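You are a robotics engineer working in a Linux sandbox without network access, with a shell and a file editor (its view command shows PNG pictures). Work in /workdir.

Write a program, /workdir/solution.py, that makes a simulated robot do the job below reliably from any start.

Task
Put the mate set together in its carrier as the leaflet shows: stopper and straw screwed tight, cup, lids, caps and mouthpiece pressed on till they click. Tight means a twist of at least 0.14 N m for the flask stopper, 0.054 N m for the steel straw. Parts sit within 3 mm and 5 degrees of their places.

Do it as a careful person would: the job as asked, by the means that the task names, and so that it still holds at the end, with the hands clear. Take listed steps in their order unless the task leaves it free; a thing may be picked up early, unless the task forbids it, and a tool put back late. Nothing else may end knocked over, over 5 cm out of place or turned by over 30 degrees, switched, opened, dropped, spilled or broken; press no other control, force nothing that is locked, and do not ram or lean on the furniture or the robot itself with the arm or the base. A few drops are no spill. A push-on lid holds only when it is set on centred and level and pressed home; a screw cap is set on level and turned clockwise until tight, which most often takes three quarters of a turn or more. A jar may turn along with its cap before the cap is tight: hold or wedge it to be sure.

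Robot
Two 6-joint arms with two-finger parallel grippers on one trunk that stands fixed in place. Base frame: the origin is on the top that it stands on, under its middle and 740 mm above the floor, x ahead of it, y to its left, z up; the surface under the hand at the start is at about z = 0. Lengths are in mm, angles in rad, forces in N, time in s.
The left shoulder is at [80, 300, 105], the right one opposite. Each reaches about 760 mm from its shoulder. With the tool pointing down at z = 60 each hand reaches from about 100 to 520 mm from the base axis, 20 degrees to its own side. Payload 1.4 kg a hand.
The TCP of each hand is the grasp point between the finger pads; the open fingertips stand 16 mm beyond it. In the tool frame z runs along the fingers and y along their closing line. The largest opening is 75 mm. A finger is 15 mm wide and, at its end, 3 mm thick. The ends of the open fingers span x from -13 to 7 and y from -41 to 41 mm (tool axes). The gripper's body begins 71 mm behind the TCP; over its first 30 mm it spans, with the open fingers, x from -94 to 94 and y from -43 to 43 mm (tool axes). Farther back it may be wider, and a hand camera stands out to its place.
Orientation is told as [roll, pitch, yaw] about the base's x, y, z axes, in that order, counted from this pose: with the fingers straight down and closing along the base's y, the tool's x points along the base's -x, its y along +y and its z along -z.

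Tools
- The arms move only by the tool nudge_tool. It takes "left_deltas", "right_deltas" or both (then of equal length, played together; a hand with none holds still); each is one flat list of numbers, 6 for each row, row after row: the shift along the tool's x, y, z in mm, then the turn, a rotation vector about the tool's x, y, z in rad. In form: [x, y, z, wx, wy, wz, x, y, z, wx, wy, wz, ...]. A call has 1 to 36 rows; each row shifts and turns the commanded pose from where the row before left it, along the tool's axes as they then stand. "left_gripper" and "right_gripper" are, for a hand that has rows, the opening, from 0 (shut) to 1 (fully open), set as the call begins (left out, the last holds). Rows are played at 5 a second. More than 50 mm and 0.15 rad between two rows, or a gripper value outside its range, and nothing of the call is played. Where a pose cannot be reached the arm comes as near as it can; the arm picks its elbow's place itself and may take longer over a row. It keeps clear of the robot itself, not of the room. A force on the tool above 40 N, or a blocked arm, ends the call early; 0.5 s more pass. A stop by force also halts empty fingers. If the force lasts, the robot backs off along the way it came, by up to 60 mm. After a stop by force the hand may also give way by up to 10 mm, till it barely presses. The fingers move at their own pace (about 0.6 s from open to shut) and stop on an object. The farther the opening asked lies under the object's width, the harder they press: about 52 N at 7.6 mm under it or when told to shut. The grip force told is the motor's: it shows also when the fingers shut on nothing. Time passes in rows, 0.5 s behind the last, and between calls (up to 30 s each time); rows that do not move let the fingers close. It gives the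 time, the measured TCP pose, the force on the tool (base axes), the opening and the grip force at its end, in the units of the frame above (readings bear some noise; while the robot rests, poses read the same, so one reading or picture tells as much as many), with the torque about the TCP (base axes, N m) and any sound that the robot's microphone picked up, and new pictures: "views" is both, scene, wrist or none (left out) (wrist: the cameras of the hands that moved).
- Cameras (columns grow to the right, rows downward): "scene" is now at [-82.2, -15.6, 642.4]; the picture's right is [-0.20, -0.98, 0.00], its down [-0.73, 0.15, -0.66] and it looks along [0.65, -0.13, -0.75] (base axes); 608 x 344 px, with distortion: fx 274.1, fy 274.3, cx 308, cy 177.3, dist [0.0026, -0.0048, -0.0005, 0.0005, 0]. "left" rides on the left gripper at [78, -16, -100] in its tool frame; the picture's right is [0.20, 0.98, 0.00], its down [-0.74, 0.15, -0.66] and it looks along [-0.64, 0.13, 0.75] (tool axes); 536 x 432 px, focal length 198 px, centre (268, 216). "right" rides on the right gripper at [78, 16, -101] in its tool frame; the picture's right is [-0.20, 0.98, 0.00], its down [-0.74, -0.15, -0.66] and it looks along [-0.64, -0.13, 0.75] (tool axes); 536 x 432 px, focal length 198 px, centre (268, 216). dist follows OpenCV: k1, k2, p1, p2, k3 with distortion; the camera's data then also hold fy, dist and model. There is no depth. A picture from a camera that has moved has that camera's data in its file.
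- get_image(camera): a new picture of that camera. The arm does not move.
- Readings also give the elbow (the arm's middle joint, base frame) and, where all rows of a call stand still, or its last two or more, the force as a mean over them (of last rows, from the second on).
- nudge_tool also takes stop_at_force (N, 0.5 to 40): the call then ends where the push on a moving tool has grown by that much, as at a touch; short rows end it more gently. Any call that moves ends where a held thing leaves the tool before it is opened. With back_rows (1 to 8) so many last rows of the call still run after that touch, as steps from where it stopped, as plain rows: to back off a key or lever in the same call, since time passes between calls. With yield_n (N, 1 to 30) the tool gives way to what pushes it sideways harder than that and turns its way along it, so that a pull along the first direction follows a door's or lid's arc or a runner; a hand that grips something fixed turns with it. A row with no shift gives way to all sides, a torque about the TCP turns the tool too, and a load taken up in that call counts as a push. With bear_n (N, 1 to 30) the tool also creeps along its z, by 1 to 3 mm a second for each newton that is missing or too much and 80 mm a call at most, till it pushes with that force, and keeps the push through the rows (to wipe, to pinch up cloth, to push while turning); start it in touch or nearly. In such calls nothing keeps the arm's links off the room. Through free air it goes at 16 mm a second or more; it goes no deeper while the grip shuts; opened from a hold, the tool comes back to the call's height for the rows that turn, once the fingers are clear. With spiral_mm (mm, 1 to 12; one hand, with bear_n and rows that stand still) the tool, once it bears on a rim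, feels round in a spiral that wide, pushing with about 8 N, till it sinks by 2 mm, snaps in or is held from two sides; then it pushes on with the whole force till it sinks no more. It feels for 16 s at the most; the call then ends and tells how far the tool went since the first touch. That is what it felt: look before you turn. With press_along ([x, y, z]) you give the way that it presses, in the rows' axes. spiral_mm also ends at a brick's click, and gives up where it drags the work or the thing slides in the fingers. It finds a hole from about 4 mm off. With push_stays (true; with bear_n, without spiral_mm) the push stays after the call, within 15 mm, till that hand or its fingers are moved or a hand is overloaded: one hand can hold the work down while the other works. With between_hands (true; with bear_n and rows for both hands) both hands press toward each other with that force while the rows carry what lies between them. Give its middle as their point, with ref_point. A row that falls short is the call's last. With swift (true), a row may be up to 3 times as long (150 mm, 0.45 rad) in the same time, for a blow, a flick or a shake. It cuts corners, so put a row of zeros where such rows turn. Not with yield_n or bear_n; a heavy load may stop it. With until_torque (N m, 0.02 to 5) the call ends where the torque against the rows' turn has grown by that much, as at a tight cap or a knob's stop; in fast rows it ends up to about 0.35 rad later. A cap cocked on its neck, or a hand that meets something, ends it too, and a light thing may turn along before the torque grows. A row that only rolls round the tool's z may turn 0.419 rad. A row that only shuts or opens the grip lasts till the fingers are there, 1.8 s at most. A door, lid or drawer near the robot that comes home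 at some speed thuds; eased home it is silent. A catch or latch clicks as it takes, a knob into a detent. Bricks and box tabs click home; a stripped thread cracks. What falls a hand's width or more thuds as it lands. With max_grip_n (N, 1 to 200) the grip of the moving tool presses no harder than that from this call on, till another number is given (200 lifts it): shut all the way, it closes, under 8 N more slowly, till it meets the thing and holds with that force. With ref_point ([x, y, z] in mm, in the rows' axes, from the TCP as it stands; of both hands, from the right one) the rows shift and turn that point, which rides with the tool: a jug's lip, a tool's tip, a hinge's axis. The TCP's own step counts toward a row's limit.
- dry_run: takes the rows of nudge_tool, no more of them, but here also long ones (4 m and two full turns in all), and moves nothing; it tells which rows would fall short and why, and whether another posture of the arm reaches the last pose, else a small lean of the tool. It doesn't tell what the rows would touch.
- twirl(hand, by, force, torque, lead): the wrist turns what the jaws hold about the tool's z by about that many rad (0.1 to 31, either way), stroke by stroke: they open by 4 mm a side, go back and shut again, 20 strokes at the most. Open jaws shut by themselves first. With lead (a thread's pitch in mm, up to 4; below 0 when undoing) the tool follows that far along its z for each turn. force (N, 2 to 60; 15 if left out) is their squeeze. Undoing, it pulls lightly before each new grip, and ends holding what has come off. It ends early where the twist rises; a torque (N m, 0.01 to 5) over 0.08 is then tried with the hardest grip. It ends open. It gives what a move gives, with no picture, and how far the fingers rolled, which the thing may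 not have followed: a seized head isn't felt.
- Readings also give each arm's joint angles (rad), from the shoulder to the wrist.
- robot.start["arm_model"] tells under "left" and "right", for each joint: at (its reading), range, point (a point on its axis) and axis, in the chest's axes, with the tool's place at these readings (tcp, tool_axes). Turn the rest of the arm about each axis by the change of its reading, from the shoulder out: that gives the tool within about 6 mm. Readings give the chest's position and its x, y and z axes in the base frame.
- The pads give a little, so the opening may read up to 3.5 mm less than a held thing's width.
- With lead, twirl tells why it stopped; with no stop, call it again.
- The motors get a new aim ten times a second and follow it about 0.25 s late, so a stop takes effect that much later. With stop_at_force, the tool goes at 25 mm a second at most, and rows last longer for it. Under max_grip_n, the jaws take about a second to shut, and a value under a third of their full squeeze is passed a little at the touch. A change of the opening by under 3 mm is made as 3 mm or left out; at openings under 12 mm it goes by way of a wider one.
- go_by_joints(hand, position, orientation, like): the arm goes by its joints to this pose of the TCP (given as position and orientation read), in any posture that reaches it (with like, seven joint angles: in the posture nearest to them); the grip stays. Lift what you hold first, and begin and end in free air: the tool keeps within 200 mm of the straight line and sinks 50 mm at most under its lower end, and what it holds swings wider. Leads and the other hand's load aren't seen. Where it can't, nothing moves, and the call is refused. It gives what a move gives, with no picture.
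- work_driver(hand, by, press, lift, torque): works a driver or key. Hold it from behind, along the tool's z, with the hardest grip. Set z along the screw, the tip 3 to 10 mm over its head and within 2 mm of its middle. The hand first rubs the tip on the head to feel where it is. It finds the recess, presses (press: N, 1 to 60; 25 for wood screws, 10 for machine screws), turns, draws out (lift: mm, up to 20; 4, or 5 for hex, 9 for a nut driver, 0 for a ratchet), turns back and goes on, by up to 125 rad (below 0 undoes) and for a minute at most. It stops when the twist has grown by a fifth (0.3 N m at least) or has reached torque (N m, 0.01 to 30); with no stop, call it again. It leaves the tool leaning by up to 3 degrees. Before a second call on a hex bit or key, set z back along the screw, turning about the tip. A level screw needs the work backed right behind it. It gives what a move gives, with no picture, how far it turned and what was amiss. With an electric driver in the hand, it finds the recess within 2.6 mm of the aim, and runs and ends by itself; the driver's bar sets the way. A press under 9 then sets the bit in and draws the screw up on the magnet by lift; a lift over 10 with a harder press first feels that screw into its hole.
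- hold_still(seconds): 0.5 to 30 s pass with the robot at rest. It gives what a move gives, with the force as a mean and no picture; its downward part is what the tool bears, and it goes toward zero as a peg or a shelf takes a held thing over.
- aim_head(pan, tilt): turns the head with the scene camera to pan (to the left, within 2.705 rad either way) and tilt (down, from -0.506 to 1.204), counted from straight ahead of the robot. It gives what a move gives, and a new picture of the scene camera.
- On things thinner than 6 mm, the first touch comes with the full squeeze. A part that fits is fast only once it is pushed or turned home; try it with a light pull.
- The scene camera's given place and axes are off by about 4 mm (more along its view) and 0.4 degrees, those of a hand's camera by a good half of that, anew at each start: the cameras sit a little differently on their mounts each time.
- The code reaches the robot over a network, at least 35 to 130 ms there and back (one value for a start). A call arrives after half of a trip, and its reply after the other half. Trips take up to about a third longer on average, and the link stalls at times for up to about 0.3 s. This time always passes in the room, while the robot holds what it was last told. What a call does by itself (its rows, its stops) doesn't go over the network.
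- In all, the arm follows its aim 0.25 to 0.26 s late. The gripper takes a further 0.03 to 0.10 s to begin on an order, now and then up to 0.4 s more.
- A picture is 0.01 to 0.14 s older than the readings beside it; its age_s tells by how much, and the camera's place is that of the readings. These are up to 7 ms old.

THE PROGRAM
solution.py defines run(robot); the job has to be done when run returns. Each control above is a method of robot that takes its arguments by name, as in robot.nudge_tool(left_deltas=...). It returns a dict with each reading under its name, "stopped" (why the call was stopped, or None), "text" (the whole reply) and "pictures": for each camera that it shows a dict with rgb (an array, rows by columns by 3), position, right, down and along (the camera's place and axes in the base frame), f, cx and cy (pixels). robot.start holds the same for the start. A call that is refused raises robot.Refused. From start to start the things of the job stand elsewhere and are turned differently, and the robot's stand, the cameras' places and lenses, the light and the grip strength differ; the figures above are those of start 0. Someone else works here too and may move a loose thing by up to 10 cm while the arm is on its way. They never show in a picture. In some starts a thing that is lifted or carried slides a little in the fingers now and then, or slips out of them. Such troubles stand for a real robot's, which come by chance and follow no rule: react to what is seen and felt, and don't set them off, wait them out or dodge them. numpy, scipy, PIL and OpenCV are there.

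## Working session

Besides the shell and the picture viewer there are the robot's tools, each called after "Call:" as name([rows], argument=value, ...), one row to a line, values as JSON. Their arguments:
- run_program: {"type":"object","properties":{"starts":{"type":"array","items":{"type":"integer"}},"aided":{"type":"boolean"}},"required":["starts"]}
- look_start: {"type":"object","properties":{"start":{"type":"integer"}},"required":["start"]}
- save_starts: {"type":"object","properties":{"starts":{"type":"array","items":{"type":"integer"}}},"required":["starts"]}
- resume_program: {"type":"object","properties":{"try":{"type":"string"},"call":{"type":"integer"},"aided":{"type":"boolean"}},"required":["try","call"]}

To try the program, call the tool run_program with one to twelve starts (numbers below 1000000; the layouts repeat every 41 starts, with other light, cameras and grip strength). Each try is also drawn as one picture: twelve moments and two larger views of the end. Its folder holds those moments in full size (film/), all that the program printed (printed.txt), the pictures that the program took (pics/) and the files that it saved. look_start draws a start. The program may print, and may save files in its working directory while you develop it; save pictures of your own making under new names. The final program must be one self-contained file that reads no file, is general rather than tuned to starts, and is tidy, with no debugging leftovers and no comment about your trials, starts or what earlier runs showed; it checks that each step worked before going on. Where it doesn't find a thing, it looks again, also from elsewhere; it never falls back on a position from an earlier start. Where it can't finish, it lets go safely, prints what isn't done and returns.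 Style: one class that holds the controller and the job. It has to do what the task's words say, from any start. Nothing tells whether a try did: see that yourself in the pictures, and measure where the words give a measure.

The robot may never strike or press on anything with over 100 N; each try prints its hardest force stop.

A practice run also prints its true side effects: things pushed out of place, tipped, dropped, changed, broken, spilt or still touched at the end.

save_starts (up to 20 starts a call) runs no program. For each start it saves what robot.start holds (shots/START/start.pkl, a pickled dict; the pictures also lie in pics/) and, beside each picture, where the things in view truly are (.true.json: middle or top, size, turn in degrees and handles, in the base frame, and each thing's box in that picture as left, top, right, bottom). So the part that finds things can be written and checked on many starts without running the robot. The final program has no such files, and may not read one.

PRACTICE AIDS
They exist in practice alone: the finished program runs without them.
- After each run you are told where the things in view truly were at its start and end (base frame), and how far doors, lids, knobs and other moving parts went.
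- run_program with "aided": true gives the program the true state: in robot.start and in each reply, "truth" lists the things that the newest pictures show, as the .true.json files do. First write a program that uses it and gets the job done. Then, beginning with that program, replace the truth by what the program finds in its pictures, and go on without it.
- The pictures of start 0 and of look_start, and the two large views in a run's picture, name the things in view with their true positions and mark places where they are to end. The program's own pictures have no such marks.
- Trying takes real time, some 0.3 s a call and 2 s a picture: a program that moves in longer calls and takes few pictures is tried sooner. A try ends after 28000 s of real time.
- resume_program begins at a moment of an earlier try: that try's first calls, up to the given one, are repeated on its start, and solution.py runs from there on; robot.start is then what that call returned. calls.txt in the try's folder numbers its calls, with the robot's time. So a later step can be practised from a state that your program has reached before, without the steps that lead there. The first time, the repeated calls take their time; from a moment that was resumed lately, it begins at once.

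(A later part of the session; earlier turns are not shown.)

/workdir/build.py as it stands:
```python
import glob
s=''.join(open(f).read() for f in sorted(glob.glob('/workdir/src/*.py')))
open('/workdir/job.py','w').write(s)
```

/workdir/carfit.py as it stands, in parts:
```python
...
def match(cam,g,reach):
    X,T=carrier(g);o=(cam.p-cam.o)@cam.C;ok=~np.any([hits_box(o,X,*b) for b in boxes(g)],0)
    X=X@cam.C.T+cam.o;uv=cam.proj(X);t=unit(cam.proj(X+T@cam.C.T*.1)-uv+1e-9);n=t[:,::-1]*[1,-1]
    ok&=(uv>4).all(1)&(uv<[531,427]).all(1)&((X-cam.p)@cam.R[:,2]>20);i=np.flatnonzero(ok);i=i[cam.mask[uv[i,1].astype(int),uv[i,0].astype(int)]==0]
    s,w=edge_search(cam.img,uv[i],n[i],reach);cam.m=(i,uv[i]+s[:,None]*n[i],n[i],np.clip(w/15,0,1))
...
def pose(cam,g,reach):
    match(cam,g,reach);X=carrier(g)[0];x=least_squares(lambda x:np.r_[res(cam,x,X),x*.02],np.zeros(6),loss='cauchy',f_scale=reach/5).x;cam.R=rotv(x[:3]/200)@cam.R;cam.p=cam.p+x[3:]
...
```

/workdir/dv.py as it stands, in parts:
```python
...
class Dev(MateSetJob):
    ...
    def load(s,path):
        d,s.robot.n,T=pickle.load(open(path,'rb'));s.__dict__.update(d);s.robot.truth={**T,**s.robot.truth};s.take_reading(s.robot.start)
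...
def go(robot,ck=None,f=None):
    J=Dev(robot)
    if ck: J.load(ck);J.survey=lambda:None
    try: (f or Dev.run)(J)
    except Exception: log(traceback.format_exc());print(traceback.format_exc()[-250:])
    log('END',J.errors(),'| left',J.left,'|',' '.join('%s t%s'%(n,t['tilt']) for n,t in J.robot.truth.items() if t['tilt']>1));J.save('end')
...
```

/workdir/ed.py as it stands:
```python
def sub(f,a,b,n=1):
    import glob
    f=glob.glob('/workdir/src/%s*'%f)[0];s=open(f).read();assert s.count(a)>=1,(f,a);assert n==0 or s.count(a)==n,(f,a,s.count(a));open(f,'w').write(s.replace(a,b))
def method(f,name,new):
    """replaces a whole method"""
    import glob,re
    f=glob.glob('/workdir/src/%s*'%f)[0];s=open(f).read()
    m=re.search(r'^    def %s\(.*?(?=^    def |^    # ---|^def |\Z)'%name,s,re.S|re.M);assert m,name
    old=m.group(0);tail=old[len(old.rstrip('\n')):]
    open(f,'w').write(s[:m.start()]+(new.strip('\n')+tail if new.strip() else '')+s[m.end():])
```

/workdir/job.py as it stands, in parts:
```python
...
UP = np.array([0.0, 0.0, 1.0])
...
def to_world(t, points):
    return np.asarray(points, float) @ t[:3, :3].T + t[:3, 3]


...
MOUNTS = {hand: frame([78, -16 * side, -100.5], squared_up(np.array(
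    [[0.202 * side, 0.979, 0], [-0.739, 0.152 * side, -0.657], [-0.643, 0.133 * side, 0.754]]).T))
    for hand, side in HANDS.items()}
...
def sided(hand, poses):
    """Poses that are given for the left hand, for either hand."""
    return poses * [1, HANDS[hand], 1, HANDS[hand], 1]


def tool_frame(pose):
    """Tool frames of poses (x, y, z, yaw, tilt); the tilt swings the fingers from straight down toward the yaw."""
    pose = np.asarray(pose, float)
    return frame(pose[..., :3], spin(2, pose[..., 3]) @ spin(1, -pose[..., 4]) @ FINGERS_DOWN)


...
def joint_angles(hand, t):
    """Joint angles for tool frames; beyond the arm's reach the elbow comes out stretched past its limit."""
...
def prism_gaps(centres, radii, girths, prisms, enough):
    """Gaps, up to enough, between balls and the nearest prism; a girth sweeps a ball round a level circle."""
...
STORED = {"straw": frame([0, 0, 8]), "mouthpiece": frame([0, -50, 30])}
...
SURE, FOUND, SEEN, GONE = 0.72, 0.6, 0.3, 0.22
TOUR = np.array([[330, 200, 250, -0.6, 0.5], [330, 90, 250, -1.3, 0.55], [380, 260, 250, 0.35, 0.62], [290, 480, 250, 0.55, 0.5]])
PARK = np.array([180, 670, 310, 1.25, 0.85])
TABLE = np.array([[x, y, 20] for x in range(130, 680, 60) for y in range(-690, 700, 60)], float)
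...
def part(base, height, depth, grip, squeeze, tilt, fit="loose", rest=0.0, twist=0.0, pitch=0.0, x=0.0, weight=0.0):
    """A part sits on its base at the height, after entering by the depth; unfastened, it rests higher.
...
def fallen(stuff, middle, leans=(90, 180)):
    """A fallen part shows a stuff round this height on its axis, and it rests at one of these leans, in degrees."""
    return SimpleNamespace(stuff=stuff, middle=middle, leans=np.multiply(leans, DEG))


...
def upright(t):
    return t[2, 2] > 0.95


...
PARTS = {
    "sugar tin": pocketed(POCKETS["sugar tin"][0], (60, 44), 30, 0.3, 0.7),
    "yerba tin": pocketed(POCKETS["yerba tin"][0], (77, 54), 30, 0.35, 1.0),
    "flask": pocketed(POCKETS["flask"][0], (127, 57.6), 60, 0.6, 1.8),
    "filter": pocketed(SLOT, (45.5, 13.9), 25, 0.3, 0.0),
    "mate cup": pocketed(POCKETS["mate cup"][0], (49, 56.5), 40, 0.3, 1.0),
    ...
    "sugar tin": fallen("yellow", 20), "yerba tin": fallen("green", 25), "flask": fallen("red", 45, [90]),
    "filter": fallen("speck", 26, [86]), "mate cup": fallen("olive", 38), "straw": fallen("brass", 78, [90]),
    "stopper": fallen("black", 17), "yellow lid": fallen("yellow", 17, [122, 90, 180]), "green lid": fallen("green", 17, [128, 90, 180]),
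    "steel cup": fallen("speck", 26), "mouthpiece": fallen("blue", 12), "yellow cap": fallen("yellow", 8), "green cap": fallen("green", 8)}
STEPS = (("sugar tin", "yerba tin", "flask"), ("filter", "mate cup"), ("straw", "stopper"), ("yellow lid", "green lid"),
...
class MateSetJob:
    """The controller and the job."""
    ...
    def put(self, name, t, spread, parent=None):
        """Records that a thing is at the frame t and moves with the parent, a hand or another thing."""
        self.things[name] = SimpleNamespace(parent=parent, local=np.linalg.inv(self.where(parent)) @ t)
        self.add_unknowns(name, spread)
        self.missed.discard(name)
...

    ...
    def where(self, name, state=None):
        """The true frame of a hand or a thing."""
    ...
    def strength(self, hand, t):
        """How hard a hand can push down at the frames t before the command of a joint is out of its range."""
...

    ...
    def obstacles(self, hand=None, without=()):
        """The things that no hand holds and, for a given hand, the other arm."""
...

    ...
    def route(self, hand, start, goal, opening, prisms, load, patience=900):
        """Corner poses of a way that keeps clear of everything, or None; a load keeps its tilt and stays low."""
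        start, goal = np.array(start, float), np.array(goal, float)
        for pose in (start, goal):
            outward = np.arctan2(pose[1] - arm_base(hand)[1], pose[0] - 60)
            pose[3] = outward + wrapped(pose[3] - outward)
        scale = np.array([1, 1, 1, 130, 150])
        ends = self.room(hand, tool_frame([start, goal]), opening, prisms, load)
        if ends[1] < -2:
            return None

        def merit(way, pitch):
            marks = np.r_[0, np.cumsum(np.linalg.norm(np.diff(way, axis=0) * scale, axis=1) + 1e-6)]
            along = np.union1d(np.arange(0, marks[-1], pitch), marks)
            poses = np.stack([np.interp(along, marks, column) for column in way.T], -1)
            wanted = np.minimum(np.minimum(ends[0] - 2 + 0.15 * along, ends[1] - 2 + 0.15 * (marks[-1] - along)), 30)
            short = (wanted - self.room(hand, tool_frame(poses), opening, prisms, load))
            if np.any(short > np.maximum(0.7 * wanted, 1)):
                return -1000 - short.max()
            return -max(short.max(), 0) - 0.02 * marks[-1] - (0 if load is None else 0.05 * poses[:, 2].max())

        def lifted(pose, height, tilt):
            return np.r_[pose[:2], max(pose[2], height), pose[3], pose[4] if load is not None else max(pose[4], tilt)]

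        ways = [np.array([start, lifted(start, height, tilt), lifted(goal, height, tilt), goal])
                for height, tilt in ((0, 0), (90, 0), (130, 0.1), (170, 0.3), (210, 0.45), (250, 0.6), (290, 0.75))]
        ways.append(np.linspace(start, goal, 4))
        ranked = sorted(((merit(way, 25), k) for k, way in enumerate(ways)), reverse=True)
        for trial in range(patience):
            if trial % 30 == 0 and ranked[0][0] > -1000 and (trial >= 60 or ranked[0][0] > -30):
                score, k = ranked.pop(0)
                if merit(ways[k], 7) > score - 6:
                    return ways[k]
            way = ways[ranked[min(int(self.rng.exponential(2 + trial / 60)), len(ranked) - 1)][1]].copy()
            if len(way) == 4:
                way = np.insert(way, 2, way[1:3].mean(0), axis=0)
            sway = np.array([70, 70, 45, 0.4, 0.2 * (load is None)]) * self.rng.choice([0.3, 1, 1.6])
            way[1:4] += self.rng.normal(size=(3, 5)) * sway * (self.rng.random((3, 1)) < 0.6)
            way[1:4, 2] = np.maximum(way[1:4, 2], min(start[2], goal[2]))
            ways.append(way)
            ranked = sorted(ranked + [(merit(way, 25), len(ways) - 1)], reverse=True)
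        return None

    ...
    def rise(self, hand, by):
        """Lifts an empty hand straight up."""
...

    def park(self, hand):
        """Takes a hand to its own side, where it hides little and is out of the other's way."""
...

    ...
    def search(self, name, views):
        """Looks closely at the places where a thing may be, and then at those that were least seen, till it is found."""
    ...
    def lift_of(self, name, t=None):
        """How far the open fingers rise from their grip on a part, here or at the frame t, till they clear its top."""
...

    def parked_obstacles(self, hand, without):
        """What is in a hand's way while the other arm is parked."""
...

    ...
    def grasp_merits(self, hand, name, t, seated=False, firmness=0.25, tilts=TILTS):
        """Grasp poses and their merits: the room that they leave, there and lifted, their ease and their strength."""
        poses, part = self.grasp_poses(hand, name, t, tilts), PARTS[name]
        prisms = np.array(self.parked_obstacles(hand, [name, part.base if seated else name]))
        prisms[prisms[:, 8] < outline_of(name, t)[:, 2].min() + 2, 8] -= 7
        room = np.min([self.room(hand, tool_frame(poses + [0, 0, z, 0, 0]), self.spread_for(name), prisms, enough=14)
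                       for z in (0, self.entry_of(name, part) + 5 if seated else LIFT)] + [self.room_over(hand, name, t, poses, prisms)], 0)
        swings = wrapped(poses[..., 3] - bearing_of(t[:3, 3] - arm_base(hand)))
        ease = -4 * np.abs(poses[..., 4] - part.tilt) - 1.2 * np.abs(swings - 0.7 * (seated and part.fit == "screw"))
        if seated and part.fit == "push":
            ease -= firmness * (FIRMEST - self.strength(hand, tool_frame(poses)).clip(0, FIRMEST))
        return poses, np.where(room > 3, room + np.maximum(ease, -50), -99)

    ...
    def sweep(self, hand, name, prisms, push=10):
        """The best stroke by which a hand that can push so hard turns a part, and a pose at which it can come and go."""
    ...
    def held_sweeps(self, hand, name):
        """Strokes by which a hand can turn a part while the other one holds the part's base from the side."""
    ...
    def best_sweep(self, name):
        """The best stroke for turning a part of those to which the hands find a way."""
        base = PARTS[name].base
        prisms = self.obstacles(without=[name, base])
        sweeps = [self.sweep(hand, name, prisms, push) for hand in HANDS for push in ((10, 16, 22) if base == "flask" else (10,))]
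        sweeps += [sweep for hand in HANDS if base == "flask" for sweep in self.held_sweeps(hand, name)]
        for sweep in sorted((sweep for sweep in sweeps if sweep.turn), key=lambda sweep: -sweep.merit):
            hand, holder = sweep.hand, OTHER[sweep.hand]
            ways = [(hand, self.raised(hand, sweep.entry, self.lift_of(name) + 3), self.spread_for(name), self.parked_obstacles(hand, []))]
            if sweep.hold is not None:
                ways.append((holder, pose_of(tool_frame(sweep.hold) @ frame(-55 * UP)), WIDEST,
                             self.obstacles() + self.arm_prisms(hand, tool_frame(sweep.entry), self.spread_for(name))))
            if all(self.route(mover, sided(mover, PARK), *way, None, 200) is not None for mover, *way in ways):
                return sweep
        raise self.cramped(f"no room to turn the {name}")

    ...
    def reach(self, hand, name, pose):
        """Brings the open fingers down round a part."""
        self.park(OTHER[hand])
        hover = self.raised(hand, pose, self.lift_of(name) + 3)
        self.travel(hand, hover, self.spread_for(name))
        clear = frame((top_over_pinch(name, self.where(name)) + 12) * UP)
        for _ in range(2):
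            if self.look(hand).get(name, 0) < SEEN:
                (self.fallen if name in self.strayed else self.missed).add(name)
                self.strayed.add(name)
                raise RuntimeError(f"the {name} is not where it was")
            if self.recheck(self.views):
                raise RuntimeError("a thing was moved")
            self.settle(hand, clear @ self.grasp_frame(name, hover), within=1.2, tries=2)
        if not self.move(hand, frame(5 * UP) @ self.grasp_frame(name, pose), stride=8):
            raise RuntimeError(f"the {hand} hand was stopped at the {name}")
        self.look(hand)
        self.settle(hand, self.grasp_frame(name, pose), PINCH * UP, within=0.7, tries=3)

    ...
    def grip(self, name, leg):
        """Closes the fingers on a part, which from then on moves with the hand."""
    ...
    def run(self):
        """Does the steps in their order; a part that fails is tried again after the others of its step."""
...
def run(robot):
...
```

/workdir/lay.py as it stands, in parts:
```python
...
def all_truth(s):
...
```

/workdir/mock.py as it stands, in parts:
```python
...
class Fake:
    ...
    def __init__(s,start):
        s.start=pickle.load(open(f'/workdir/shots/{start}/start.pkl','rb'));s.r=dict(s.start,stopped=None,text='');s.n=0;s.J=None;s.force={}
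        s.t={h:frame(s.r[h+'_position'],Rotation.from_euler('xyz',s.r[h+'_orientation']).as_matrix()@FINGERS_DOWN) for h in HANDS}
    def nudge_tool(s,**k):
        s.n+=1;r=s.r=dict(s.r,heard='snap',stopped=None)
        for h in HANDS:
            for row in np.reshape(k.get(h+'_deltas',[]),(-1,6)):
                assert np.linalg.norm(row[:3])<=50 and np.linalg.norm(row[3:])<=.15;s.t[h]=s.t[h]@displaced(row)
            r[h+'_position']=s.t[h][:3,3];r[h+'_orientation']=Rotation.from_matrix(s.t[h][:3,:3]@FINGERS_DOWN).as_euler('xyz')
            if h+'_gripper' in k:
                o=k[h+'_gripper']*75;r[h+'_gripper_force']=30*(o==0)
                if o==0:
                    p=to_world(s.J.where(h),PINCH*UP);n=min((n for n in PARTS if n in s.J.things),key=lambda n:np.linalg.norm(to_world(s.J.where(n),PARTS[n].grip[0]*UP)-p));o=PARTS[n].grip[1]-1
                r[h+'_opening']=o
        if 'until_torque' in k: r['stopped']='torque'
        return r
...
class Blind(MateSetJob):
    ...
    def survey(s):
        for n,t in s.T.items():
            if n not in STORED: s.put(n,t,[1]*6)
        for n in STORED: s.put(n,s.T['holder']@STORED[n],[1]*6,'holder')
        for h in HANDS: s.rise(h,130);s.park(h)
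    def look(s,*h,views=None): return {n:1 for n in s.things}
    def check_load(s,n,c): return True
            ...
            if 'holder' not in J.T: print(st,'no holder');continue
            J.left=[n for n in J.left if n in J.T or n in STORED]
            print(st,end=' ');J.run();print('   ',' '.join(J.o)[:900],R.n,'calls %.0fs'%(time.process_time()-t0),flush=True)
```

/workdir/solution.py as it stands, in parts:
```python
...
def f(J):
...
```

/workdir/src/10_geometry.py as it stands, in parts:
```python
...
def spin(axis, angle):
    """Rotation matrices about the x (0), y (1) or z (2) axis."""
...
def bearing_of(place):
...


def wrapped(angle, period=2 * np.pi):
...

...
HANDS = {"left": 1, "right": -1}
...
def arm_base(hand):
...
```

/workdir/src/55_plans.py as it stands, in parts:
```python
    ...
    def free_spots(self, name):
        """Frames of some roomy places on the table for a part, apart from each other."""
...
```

```bash
cd /workdir && cat > /tmp/t.py <<'E'
import sys;sys.path.insert(0,'/workdir')
from ed import *
sub('22','"mate cup": fallen("olive", 38),','"mate cup": fallen("olive", 38, [84, 180]),')
sub('22','''    "stopper": fallen("black", 17), "yellow lid": fallen("yellow", 17, [122, 90, 180]), "green lid": fallen("green", 17, [128, 90, 180]),
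    "steel cup": fallen("speck", 26), "mouthpiece"''','''    "stopper": fallen("black", 17, [76, 90, 180]), "steel cup": fallen("speck", 26),
    "yellow lid": fallen("yellow", 17, [123, 90, 180]), "green lid": fallen("green", 17, [128, 90, 180]),
    "mouthpiece"''')
sub('55','''        if seated and part.fit == "push":
            ease -=''','''        lenses = (tool_frame(poses + [0, 0, self.lift_of(name, t) / 2, 0, 0]) @ MOUNTS[hand])[..., None, :3, 3]
        sight = lenses + (to_world(t, part.grip[0] * UP) - lenses) * np.linspace(0.1, 0.9, 7)[:, None]
        ease -= 7 * (prism_gaps(sight, 0, 0, prisms, 1).min(-1) < 0)
        if seated and part.fit == "push":
            ease -=''')
sub('55','"""Grasp poses and their merits: the room that they leave, there and lifted, their ease and their strength."""','"""Grasp poses and their merits: the room that they leave, there and lifted, their ease, view and strength."""')
sub('60','''            if self.look(hand).get(name, 0) < SEEN:''','''            if self.look(hand).get(name, 1) < SEEN:''')
E
python /tmp/t.py && python build.py && python mock.py 12 3 2>&1 | cut -c1-400
grep -h -E "^(15[0-9]|8[0-9]) .*(straw|mouthpiece)" runs/033_start1/fits.txt | head -0; for s in 0 1 2 4 6; do python - <<E
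import re
L=open('/workdir/runs/033_start$s/log.txt').read().split('\n');F=open('/workdir/runs/033_start$s/fits.txt').read().split('\n')
name=None
for l in L:
    m=re.match(r'\s*(\d+) identify (.*) \d views .*tilt (\d+)',l)
    if m and 'lost' not in l and int(m.group(3))>20:
        n=int(m.group(1));name=m.group(2)
        print(name,m.group(3),[re.search(name+r':(\S+)',f).group(1) for f in F if f and n<int(f.split()[0])<n+12 and name+':' in f and 'scene' not in f][:3])
E
done
```

```text
12 The mate set is put together.
    yca:R2/14> sti:R3/14 yti:R3/13 ffl:R5/10 ffi:R3/13 mcu:R3/14 sst:R5/12 (r2.0) sst:L5/14> sst:R7/13 (r0.4W10) yli:L8/9 gli:L8/9 scu:R9/2 mmo:R6/11 yca:R2/14 gca:R7/7 272 calls 19s
3 The mate set is put together.
    sti:R5/13 yti:L2/11 ffl:L6/14 ffi:R3/13 mcu:L3/14 sst:R4/13 (r2.0) sst:R6/13 (l1.6h) yli:R4/13 gli:L2/10 scu:L6/8 mmo:R4/13 yca:R2/14 gca:R4/13 250 calls 9s
mouthpiece 90 ['47/0.85/0.6', '48/0.85/0.8', '49/0.72/0.6']
sugar tin 180 ['140/0.65/0.9', '141/0.62/1.1', '122/0.71/1.6']
sugar tin 90 ['125/0.73/1.1', '126/0.77/1.9', '124/0.61/1.0']
yellow cap 89 []
stopper 76 ['93/0.40/0.6!', '91/0.38/0.6!', '92/0.32/0.6!']
straw 90 ['118/0.69/0.8', '119/0.71/0.9', '119/0.73/0.6']
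straw 90 ['118/0.75/0.4', '119/0.76/0.6', '118/0.78/1.0']
flask 90 ['194/0.65/1.1', '194/0.64/1.6', '189/0.58/1.2']
flask 90 ['91/0.91/1.9', '91/0.86/1.6', '85/0.85/1.1']
green cap 90 []
yellow lid 124 ['93/0.62/1.6', '93/0.58/0.7']
mate cup 84 ['133/0.26/1.1!', '128/0.43/2.9!']
yerba tin 90 ['172/0.75/0.3', '164/0.68/1.4', '115/0.71/3.0']
mouthpiece 90 []
sugar tin 90 ['130/0.73/1.2', '128/0.72/0.6', '102/0.71/0.7']
sugar tin 90 ['150/0.70/0.8', '149/0.70/0.9', '129/0.62/1.6']
flask 90 ['84/0.91/1.4', '84/0.89/1.1', '79/0.85/1.1']
green cap 180 ['74/0.81/0.4', '73/0.75/0.6', '73/0.62/0.9']
green cap 90 ['38/0.95/0.2', '38/0.94/0.8', '38/0.87/0.6']
steel cup 143 ['137/0.77/0.6', '138/0.84/2.3', '82/0.86/3.3']
steel cup 90 ['110/0.76/1.9', '113/0.75/1.3', '77/0.81/1.2']
mate cup 84 ['112/0.47/2.8!', '120/0.55/3.2']
filter 86 ['78/0.88/0.3', '69/0.90/0.4', '43/0.82/0.3']
straw 90 ['118/0.83/0.4', '119/0.81/1.3', '120/0.76/0.6']
flask 90 ['95/0.93/1.1', '93/0.98/1.2', '90/0.89/2.3']
green cap 87 ['38/0.89/0.4', '38/0.87/0.7', '37/0.78/1.2']
```

```bash
cd /workdir && cat > /tmp/t.py <<'E'
import sys;sys.path.insert(0,'/workdir')
from ed import *
sub('60','''get(name, 1) < SEEN:''','''get(name, 1) < SEEN + 0.15 * (not upright(self.where(name))):''')
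E
python /tmp/t.py && python build.py; cat > /tmp/t.py <<'E'
import sys;sys.path.insert(0,'/workdir')
from mock import *
class B(Blind):
    def best_sweep(s,name):
        if name=='stopper':
            print({n:s.where(n)[:3,3].round() for n in ('flask','carrier','leaflet','straw','holder')})
            pr=s.obstacles(without=[name,'flask'])
            for c in (6,0):
                s.caution=c
                for h in HANDS:
                    for p in (10,16,22):
                        w=s.sweep(h,name,pr,p);print(c,h,p,'%.1f'%w.merit,w.turn,w.start,w.entry)
                    H=s.held_sweeps(h,name);print(len(H),max([w.turn for w in H],default=0))
            pickle.dump({k:v for k,v in s.__dict__.items() if k!='robot'},open('/tmp/j12.pkl','wb'));sys.exit()
        return super().best_sweep(name)
R=Fake(12);J=R.J=B(R);J.T=all_truth(12);J.o=[];J.run()
E
python /tmp/t.py; grep -n "JOINT_LOW\b.*=\|JOINT_HIGH.*=" src/10_geometry.py
```

```text
Not done: stopper ('leaflet').
98:JOINT_LOW = np.array([-2.0, -1.536, 0.35, -1.536, -1.536, -2.059])
99:JOINT_HIGH = np.array([2.0, 2.059, 3.054, 1.536, 1.536, 2.059])
```

View /workdir/shots/12/pics/000_scene.png

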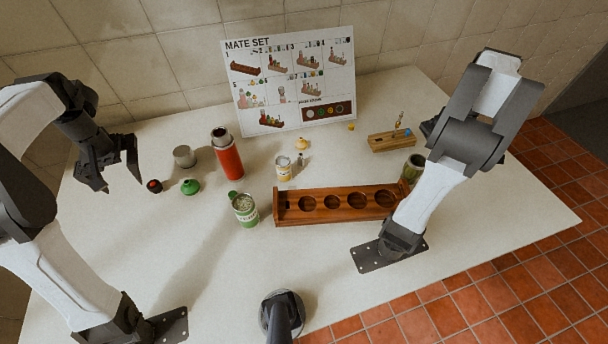

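```bash
cd /workdir && cat lay.py devjob.py | head -50; python - <<'E'
import json,glob
for s in (12,0):
  for f in glob.glob('/workdir/shots/%d/pics/*scene*.true.json'%s):
    for t in json.load(open(f)):
        if 'leaf' in t['name'] or 'carr' in t['name']: print(t)
E
```

```text
from devjob import *
def all_truth(s):
    T={}
    for c in ('scene','left','right'): T.update(truth_frames(json.load(open(f'/workdir/shots/{s}/pics/000_{c}.true.json'))['things']))
    return T
if __name__=='__main__':
  for s in range(41):
    T=all_truth(s);c=T['carrier'];o=[]
    for x in(-124.8,146.5):
        p=to_world(c,[x,0,0]);o.append('(%4.0f %4.0f) L%3.0f R%3.0f'%(*p[:2],*[np.linalg.norm((p-arm_base(h))[:2]) for h in HANDS]))
    p=T['holder'][:3,3] if 'holder' in T else np.zeros(3)
    print(s,'flask',o[0],'slot',o[1],'holder (%4.0f %4.0f) L%3.0f R%3.0f'%(*p[:2],*[np.linalg.norm((p-arm_base(h))[:2]) for h in HANDS]),16-len(T))
  print('min..max tilt for r,z');R=np.arange(100,800,50);print('    ',' '.join('%9d'%r for r in R))
  for z in(20,60,100,140,170,200,230,260,300):
    o=[]
    for r in R:
        tl=np.arange(-.6,1.6,.02);P=np.tile([60+r,299.9,z,0,0.],(len(tl),1));P[:,4]=tl;q=joint_angles('left',tool_frame(P));ok=(np.minimum(q-JOINT_LOW,JOINT_HIGH-q).min(1)>.06)
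        o.append('%4.1f,%4.1f'%(tl[ok][0],tl[ok][-1]) if ok.any() else '    -    ')
    print('%4d'%z,' '.join(o))
import pickle,time,json,sys
from job import *
TRUE={'mate carrier':'carrier','red flask':'flask','yerba tin':'yerba tin','sugar tin':'sugar tin','wooden mate cup':'mate cup','straw filter':'filter','flask stopper':'stopper','steel flask cup':'steel cup','green pouring lid':'green lid','green spout cap':'green cap','yellow pouring lid':'yellow lid','yellow spout cap':'yellow cap','steel straw':'straw','blue mouthpiece':'mouthpiece','straw holder':'holder','leaflet':'leaflet'}
np.set_printoptions(precision=2,suppress=True,linewidth=200)
def truth_frames(things): return {TRUE[t['name']]:frame(t['centre'][:2]+[t['foot_top_z'][0]],spin(2,t['yaw']*DEG)) for t in things}
class Tap:
    """records every call"""
    def __init__(s,robot): s._r=robot;s.start=robot.start;s.Refused=robot.Refused;s.calls=[]
    def __getattr__(s,name):
        def f(**k):
            r=getattr(s._r,name)(**k);s.calls.append((name,k,r));return r
        return fTraceback (most recent call last):
  File "<stdin>", line 5, in <module>
TypeError: string indices must be integers, not 'str'
```

```bash
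cd /workdir && python - <<'E'
import json,glob
for s in (12,0):
  for f in glob.glob('/workdir/shots/%d/pics/*scene*.true.json'%s):
    for t in json.load(open(f))['things']:
        if 'leaf' in t['name'] or 'carr' in t['name']: print({k:t[k] for k in ('name','centre','yaw')})
from lay import *
print([s for s in range(41) if 'leaflet' not in all_truth(s)])
E
```

```text
{'name': 'mate carrier', 'centre': [213.0, -226.0, 37.0], 'yaw': 75.0}
{'name': 'mate carrier', 'centre': [239.0, -145.0, 37.0], 'yaw': -82.0}
{'name': 'leaflet', 'centre': [652.0, -155.0, 133.0], 'yaw': -92.0}
[5, 8, 11, 12, 17, 19, 20, 23, 24, 32]
```

```bash
cd /workdir && sed -i "s/print({n:s.where(n)\[:3,3\].round() for n in ('flask','carrier','leaflet','straw','holder')})/print({n:s.where(n)[:3,3].round() for n in ('flask','carrier','straw')})/" /tmp/t.py && python /tmp/t.py; grep -E "stopper|stroke" runs/028_start12/log.txt | grep -v settle | cut -c1-140 | sed -n '1,22p'
```

```text
{'flask': array([ 181., -347.,   14.]), 'carrier': array([ 213., -226.,    0.]), 'straw': array([251., -84.,  58.])}
6 left 10 -0.3 0.8 [ 176.73 -336.73  220.71   -1.19    1.3 ] [ 176.73 -336.73  220.71   -1.19    1.3 ]
6 left 16 0.6 0.8 [ 176.73 -336.73  220.71   -1.19    1.3 ] [ 176.73 -336.73  220.71   -1.19    1.3 ]
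6 left 22 1.4 0.8 [ 176.73 -336.73  220.71   -1.19    1.3 ] [ 176.73 -336.73  220.71   -1.19    1.3 ]
0 0
6 right 10 0.0 0.4 [ 172.93 -345.23  225.43   -0.17    0.8 ] [ 172.93 -345.23  225.43   -0.17    0.8 ]
6 right 16 -99.0 0 None None
6 right 22 -99.0 0 None None
5 0
0 left 10 -0.3 0.8 [ 176.73 -336.73  220.71   -1.19    1.3 ] [ 176.73 -336.73  220.71   -1.19    1.3 ]
0 left 16 0.6 0.8 [ 176.73 -336.73  220.71   -1.19    1.3 ] [ 176.73 -336.73  220.71   -1.19    1.3 ]
0 left 22 1.4 0.8 [ 176.73 -336.73  220.71   -1.19    1.3 ] [ 176.73 -336.73  220.71   -1.19    1.3 ]
0 0
0 right 10 0.0 0.4 [ 172.93 -345.23  225.43   -0.17    0.8 ] [ 172.93 -345.23  225.43   -0.17    0.8 ]
0 right 16 -99.0 0 None None
0 right 22 -99.0 0 None None
5 0
    271 stroke 1.2 push 3 F[-0. -1.  2.] T[0.01 0.01 0.06] op 14.0 g 35 z 145.4
    291 stroke 2.0 push 3 F[-0.  1.  3.] T[0.01 0.02 0.03] op 14.0 g 31 z 144.7
    296 stroke 2.0 push 3 F[1. 1. 2.] T[0.04 0.07 0.07] op 14.0 g 33 z 143.6
    302 stroke 2.0 push 3 F[1. 0. 3.] T[-0.03 -0.02  0.04] op 13.8 g 34 z 143.5
    307 stroke 2.0 push 3 F[0. 0. 3.] T[ 0.03 -0.03  0.03] op 13.8 g 34 z 142.4
    312 stroke 2.0 push 3 F[1. 1. 3.] T[0.03 0.1  0.02] op 14.0 g 30 z 142.3
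    318 stroke 2.0 push 3 F[-0.  0.  2.] T[-0.02  0.03  0.01] op 14.0 g 33 z 141.5
    323 stroke 2.0 push 3 F[0. 2. 3.] T[ 0.02 -0.01  0.01] op 14.0 g 32 z 141.3
    328 stroke 2.0 push 3 F[-1. -0.  2.] T[-0.01  0.03  0.05] op 13.8 g 33 z 139.6
    334 stroke 2.0 push 3 F[1. 1. 1.] T[ 0.02 -0.01  0.12] op 13.8 g 33 z 139.4
    339 stroke 2.0 push 3 F[0. 0. 2.] T[ 0.01 -0.01  0.12] op 13.8 g 32 z 138.4
344 ASSEMBLE stopper
    361 picked F[ 0.  0. -0.] T[-0.02 -0.02 -0.02] op 36.7 g 34 stopper yaw 23 z 34 tilt 1 xy [447.0, 266.0] pinch [-0.7 -0.2 22. ]
    365 stopper lined up 1 cams off [-349.2  219.3 -177. ] lean 0.1 true [ 47. 409.] dz -178.2 tilt 0
    369 stopper lowered F[0. 0. 2.] T[-0.03 -0.02  0.02] op 36.7 g 34 off [-346.3  219.7 -183.8] lean 0.6 true [ 48. 406.] dz -185.2 tilt 1
    369 stopper delivered off [-346.3  219.7 -183.8] lean 0.6 true [ 48. 406.] dz -185.2 tilt 1
    389 picked F[-0. -1. -0.] T[0.05 0.   0.03] op 37.0 g 33 stopper yaw -26 z 31 tilt 1 xy [231.0, 58.0] pinch [ 0.1 -0.6 21.8]
    403 stopper lined up 2 cams off [ 0.4  0.2 17.1] lean 0.2 true [1. 0.] dz 15.8 tilt 0
    406 stopper lowered F[-0.  2.  2.] T[0.   0.04 0.01] op 37.0 g 33 off [ 1.3 -0.5  9.8] lean 0.2 true [ 1. -1.] dz 8.8 tilt 1
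    407 stopper delivered off [ 0.1 -0.2  9.9] lean 0.4 true [ 1. -1.] dz 8.8 tilt 1
    408 stroke 0.1 push 3 F[-2. -1.  3.] T[0.03 0.02 0.07] op 37.0 g 33 z 225.6
    429 stroke 0.4 push 8 F[-0. -3.  6.] T[ 0.03 -0.16  0.08] op 37.0 g 34 z 226.3
```

```bash
cd /workdir && cat > /tmp/t.py <<'E'
import sys;sys.path.insert(0,'/workdir')
from mock import *
import job
J=MateSetJob(Fake(12));J.__dict__.update(pickle.load(open('/tmp/j12.pkl','rb')))
for c in (6,0):
  J.caution=c
  for r,yaw,z,tl in [(390,1.25,310,.85),(460,1.25,310,.85),(520,1.25,310,.9),(580,1.25,310,1.0),(460,1.7,310,.85),(520,1.7,310,.9),(580,1.7,310,1.0),(620,1.7,300,1.2)]:
    job.PARK[:]=[60+r*np.cos(yaw),300+r*np.sin(yaw),z,yaw,tl]
    q=joint_angles('right',tool_frame(sided('right',job.PARK)))
    w=J.sweep('left','stopper',J.parked_obstacles('left',['stopper','flask']),22)
    print(c,r,yaw,q.round(2),'%.1f'%w.merit,w.turn,w.start)
E
python /tmp/t.py; grep -n "FIXTURES =" -A4 src/*.py; grep -n "^ARM_BALLS" -A4 src/*.py
```

```text
6 390 1.25 [-1.25  0.02  1.24  1.03 -0.   -0.  ] -99.0 0 None
6 460 1.25 [-1.25  0.32  0.87  1.1  -0.   -0.  ] 0.9 0.4 [ 180.87 -335.95  220.71   -1.59    1.3 ]
6 520 1.25 [-1.25  0.69  0.3   1.25 -0.   -0.  ] 1.2 0.6000000000000001 [ 178.77 -336.13  220.71   -1.39    1.3 ]
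6 580 1.25 [-1.25  0.8   0.24  1.1  -0.   -0.  ] 1.2 0.6000000000000001 [ 178.77 -336.13  220.71   -1.39    1.3 ]
6 460 1.7 [-1.7   0.32  0.87  1.1   0.    0.  ] 1.2 0.6000000000000001 [ 178.77 -336.13  220.71   -1.39    1.3 ]
6 520 1.7 [-1.7   0.69  0.3   1.25  0.    0.  ] 1.4 0.8 [ 176.73 -336.73  220.71   -1.19    1.3 ]
6 580 1.7 [-1.7   0.8   0.24  1.1   0.    0.  ] 1.4 0.8 [ 176.73 -336.73  220.71   -1.19    1.3 ]
6 620 1.7 [-1.7   0.71  0.6   0.64  0.    0.  ] 1.4 0.8 [ 176.73 -336.73  220.71   -1.19    1.3 ]
0 390 1.25 [-1.25  0.02  1.24  1.03 -0.   -0.  ] 0.9 0.4 [ 180.87 -335.95  220.71   -1.59    1.3 ]
0 460 1.25 [-1.25  0.32  0.87  1.1  -0.   -0.  ] 0.9 0.4 [ 180.87 -335.95  220.71   -1.59    1.3 ]
0 520 1.25 [-1.25  0.69  0.3   1.25 -0.   -0.  ] 1.2 0.6000000000000001 [ 178.77 -336.13  220.71   -1.39    1.3 ]
0 580 1.25 [-1.25  0.8   0.24  1.1  -0.   -0.  ] 1.2 0.6000000000000001 [ 178.77 -336.13  220.71   -1.39    1.3 ]
0 460 1.7 [-1.7   0.32  0.87  1.1   0.    0.  ] 1.2 0.6000000000000001 [ 178.77 -336.13  220.71   -1.39    1.3 ]
0 520 1.7 [-1.7   0.69  0.3   1.25  0.    0.  ] 1.4 0.8 [ 176.73 -336.73  220.71   -1.19    1.3 ]
0 580 1.7 [-1.7   0.8   0.24  1.1   0.    0.  ] 1.4 0.8 [ 176.73 -336.73  220.71   -1.19    1.3 ]
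0 620 1.7 [-1.7   0.71  0.6   0.64  0.    0.  ] 1.4 0.8 [ 176.73 -336.73  220.71   -1.19    1.3 ]
src/10_geometry.py:241:FIXTURES = [prism(0, 0, 90, 56), prism(-5, 0, 700, 38)] + [
src/10_geometry.py-242-    obstacle for side in HANDS.values() for obstacle in (prism(60, 300 * side, 160, 58), prism(60, 300 * side, 20, 0, 38, 102))]
src/10_geometry.py:174:ARM_BALLS = (
src/10_geometry.py-175-    chain_of_balls([0, 0, 70], [0, 0, UPPER_ARM], 42, 6),
src/10_geometry.py-176-    np.r_[chain_of_balls([-25, 0, -5], [-60, 0, 0], 44, 2), chain_of_balls([-60, 0, 45], [-60, 0, 245], 36, 7)],
src/10_geometry.py-177-    np.r_[chain_of_balls([-70, 0, 0], [0, 0, 0], 37, 3), chain_of_balls([-25, 0, -40], [0, 0, -40], 34, 2)])
src/10_geometry.py-178-FINGER_BALLS = np.array([
```

```bash
cd /workdir && cp -r src src_ctx12 && cat > /tmp/t.py <<'E'
import sys;sys.path.insert(0,'/workdir')
from ed import *
sub('20','PARK = np.array([180, 670, 310, 1.25, 0.85])','PARK = np.array([50, 785, 290, 1.6, 1.1])')
sub('40','''        for pose in (start, goal):
            outward = np.arctan2(pose[1] - arm_base(hand)[1], pose[0] - 60)
            pose[3] = outward + wrapped(pose[3] - outward)
        scale = np.array([1, 1, 1, 130, 150])
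''','''        base, scale = arm_base(hand)[:2], np.array([1, 1, 1, 130, 150])
        outward = np.array([bearing_of(pose[:2] - base) for pose in (start, goal)])
        start[3], goal[3] = outward + wrapped([start[3], goal[3]] - outward)
        radius = np.mean([np.linalg.norm(pose[:2] - base) for pose in (start, goal)])
        bends = (start + goal) / 2, np.r_[base + radius * spin(2, outward.mean())[:2, 0], (start + goal)[2:] / 2]
''')
sub('40','''        ways = [np.array([start, lifted(start, height, tilt), lifted(goal, height, tilt), goal])
                for height, tilt in ((0, 0), (90, 0), (130, 0.1), (170, 0.3), (210, 0.45), (250, 0.6), (290, 0.75))]
        ways.append(np.linspace(start, goal, 4))
''','''        ways = [np.array([start, *(lifted(pose, height, tilt) for pose in (start, bend, goal)), goal]) for bend in bends
                for height, tilt in ((0, 0), (90, 0), (130, 0.1), (170, 0.3), (210, 0.45), (250, 0.6), (290, 0.75))]
''')
sub('40','''            if len(way) == 4:
                way = np.insert(way, 2, way[1:3].mean(0), axis=0)
''','')
sub('55','''        base = PARTS[name].base
        prisms = self.obstacles(without=[name, base])
        sweeps = [self.sweep(hand, name, prisms, push) for hand in HANDS for push in ((10, 16, 22) if base == "flask" else (10,))]
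''','''        base = PARTS[name].base
        sweeps = [self.sweep(hand, name, self.parked_obstacles(hand, [name, base]), push)
                  for hand in HANDS for push in ((16, 20, 24) if base == "flask" else (10,))]
''')
E
python /tmp/t.py; grep -n "def bearing_of" -A3 src/10_geometry.py;  grep -n "def wrapped" -A3 src/10_geometry.py; grep -n "def arm_base" -A3 src/10_geometry.py
```

```text
74:def bearing_of(place):
75-    return float(np.arctan2(place[1], place[0]))
76-
77-
78:def wrapped(angle, period=2 * np.pi):
79-    return (angle + period / 2) % period - period / 2
80-
81-
108:def arm_base(hand):
109-    return np.array([60.0, 299.9 * HANDS[hand], 105.0])
110-
111-
```

```bash
cd /workdir && sed -i 's/((16, 20, 24) if base/((10, 16, 20, 24) if base/' src/55_plans.py && python build.py && cat > /tmp/t.py <<'E'
s=open('/workdir/mock.py').read()
s=s.replace('''        for h in HANDS: s.rise(h,130);s.park(h)
''','''        for n in PARTS:
            if n not in s.things: s.put(n,s.free_spots(n)[-1],[1]*6)
        for h in HANDS: s.rise(h,130);s.park(h)
''').replace("            J.left=[n for n in J.left if n in J.T or n in STORED]\n","")
s=s.replace("R.n,'calls %.0fs'","R.n,R.rows,'calls %.0fs'").replace("s.force={}","s.force={};s.rows=0").replace("assert np.linalg.norm(row[:3])","s.rows+=1;assert np.linalg.norm(row[:3])")
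open('/workdir/mock.py','w').write(s)
E
python /tmp/t.py; cat > msum.py <<'E'
import sys,re
T=''.join(open(f).read() for f in sys.argv[1:])
for m in re.finditer(r'^(\d+) (The mate|Not done)(.*?)(\d+ \d+ calls \d+s)',T,re.S|re.M):
    w=m.group(3).split()
    keep=[x for x in w if re.match(r'\([lr]\d',x) or x.endswith('>') or (re.match(r'\w+:[LR]-?\d+/(-?\d+)',x) and int(re.match(r'\w+:[LR]-?\d+/(-?\d+)',x).group(1))<6)]
    print(m.group(1),'OK' if m.group(2)[0]=='T' else 'FAIL '+m.group(3)[:80],' '.join(keep)[:150],set(x[:60] for x in re.findall(r'\[.*?\]',m.group(3))) or '',m.group(4))
E
export OMP_NUM_THREADS=1 && (python mock.py $(seq 0 20) > o1.txt 2>&1 &  python mock.py $(seq 21 40) > o2.txt 2>&1; wait); python msum.py o1.txt o2.txt
```

```text
0 OK (r2.0) (r1.6h) gli:L2/14>  272 2581 calls 12s
1 OK (r2.0) (r1.6h)  251 2410 calls 20s
2 OK (l2.0) (r1.2h)  258 2580 calls 20s
3 OK (r2.0) (l1.6h)  256 2528 calls 9s
4 OK (l2.0) (l1.6h)  253 2426 calls 8s
5 OK yca:R4/13> (r2.0) (r0.8h)  263 2427 calls 12s
6 OK (r2.0) (r1.6h)  252 2446 calls 8s
7 OK (r2.0) (l1.2h)  248 2294 calls 6s
8 OK (l2.0) (r1.6h)  264 2659 calls 10s
9 OK mcu:R9/11> mcu:R9/11> (r2.0) (r1.6h) {'[no clear way for the right hand]'} 282 2649 calls 26s
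10 OK (r2.0) (l1.6h)  252 2385 calls 7s
11 OK (r2.0) (r1.6h) gli:L2/14>  261 2365 calls 11s
12 OK yca:R2/14> (r2.0) sst:L5/14> (l0.4W24) scu:R9/2  275 2623 calls 16s
13 OK (l2.0) sst:L5/14> (r1.2h)  269 2608 calls 12s
14 OK (r2.0) (l1.6h)  253 2380 calls 8s
15 OK (r2.0) (l1.6h) gli:L2/14>  268 2643 calls 14s
16 OK (r2.0) (l1.2h)  253 2462 calls 6s
17 OK (l2.0) (r1.2h)  259 2576 calls 7s
18 OK (l2.0) (l1.4h)  254 2463 calls 8s
19 OK (l2.0) sst:L5/13> (r0.8h) scu:R7/5  277 2675 calls 10s
20 OK (l2.0) (r1.2h)  260 2613 calls 11s
21 OK (r2.0) (l1.6h)  248 2364 calls 8s
22 OK (r2.0) (l1.6h)  251 2360 calls 10s
23 OK yli:R8/8> (r2.0) (r1.2h) gli:L4/13>  282 2661 calls 15s
24 OK (l2.0) (r1.6h)  260 2595 calls 9s
25 OK (l2.0) (r1.2h)  263 2651 calls 14s
26 OK (r2.0) (l1.6h)  248 2316 calls 9s
27 OK (l2.0) (r1.6h)  252 2499 calls 9s
28 OK (l2.0) (r1.0h)  261 2548 calls 8s
29 OK (r2.0) (r1.6h)  246 2307 calls 11s
30 OK (r2.0) (l0.8h) scu:L7/5  245 2275 calls 7s
31 OK (l1.8) (l1.6h)  253 2482 calls 9s
32 OK (r2.0) (r1.0h)  247 2253 calls 9s
33 OK (l2.0) (l1.6h)  257 2500 calls 9s
34 OK yca:R8/3> (r2.0) (r1.0h)  267 2563 calls 13s
35 OK (l2.0) (r1.6h)  255 2475 calls 8s
36 OK (l2.0) (r1.6h) {'[no way to bring the yerba tin to its place]'} 267 2645 calls 11s
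37 OK (r2.0) (l0.8h) scu:L7/5 gca:L6/12>  267 2528 calls 10s
38 OK (l2.0) (r1.6h)  259 2556 calls 8s
39 OK (l2.0) (r1.6h)  264 2674 calls 11s
40 OK (r2.0) (r1.6h) gli:L2/14> gca:L2/14>  283 2710 calls 16s
```

```bash
cd /workdir && cp solution.py exp_drop.py && cat > solution.py <<'E'
import sys,os
os.environ['OMP_NUM_THREADS']='1'
sys.path.insert(0,'/workdir')
from dv import *
def run(robot): go(robot)
E
cp solution.py exp_full.py; python mock.py smoke 2>&1 | tail -2 | cut -c1-200
cat rv.sh
```

```text
    12 identify flask 1 views [(67, 0, 0), (25, 90, 17), (-1, 90, -71)]  

#!/bin/bash
# rv.sh NNN [pattern]: batch review, repeats collapsed
for d in runs/$1_start*; do echo "== ${d#runs/}"; grep -h -E "${2:-SETBACK|FAILED|STAGED|UNPRESSED|LOST|relocated|STRAIGHT|END|Trace|Error|out of reach:|RIGHT}" $d/log.txt | sed -E 's/^ *//; s/out of reach: (\w+) hand.*\(row [0-9]+: ([^;(]*).*/OOR \1 \2/; s/ \| missed.*//' | awk '{k=$2 $3 $4 $5 $6 $7 $8 $9; if(c[k]++<2) print; else n++} END{if(n) print "(+" n " repeats)"}' | cut -c1-${W:-130} | head -${H:-14}; done
```

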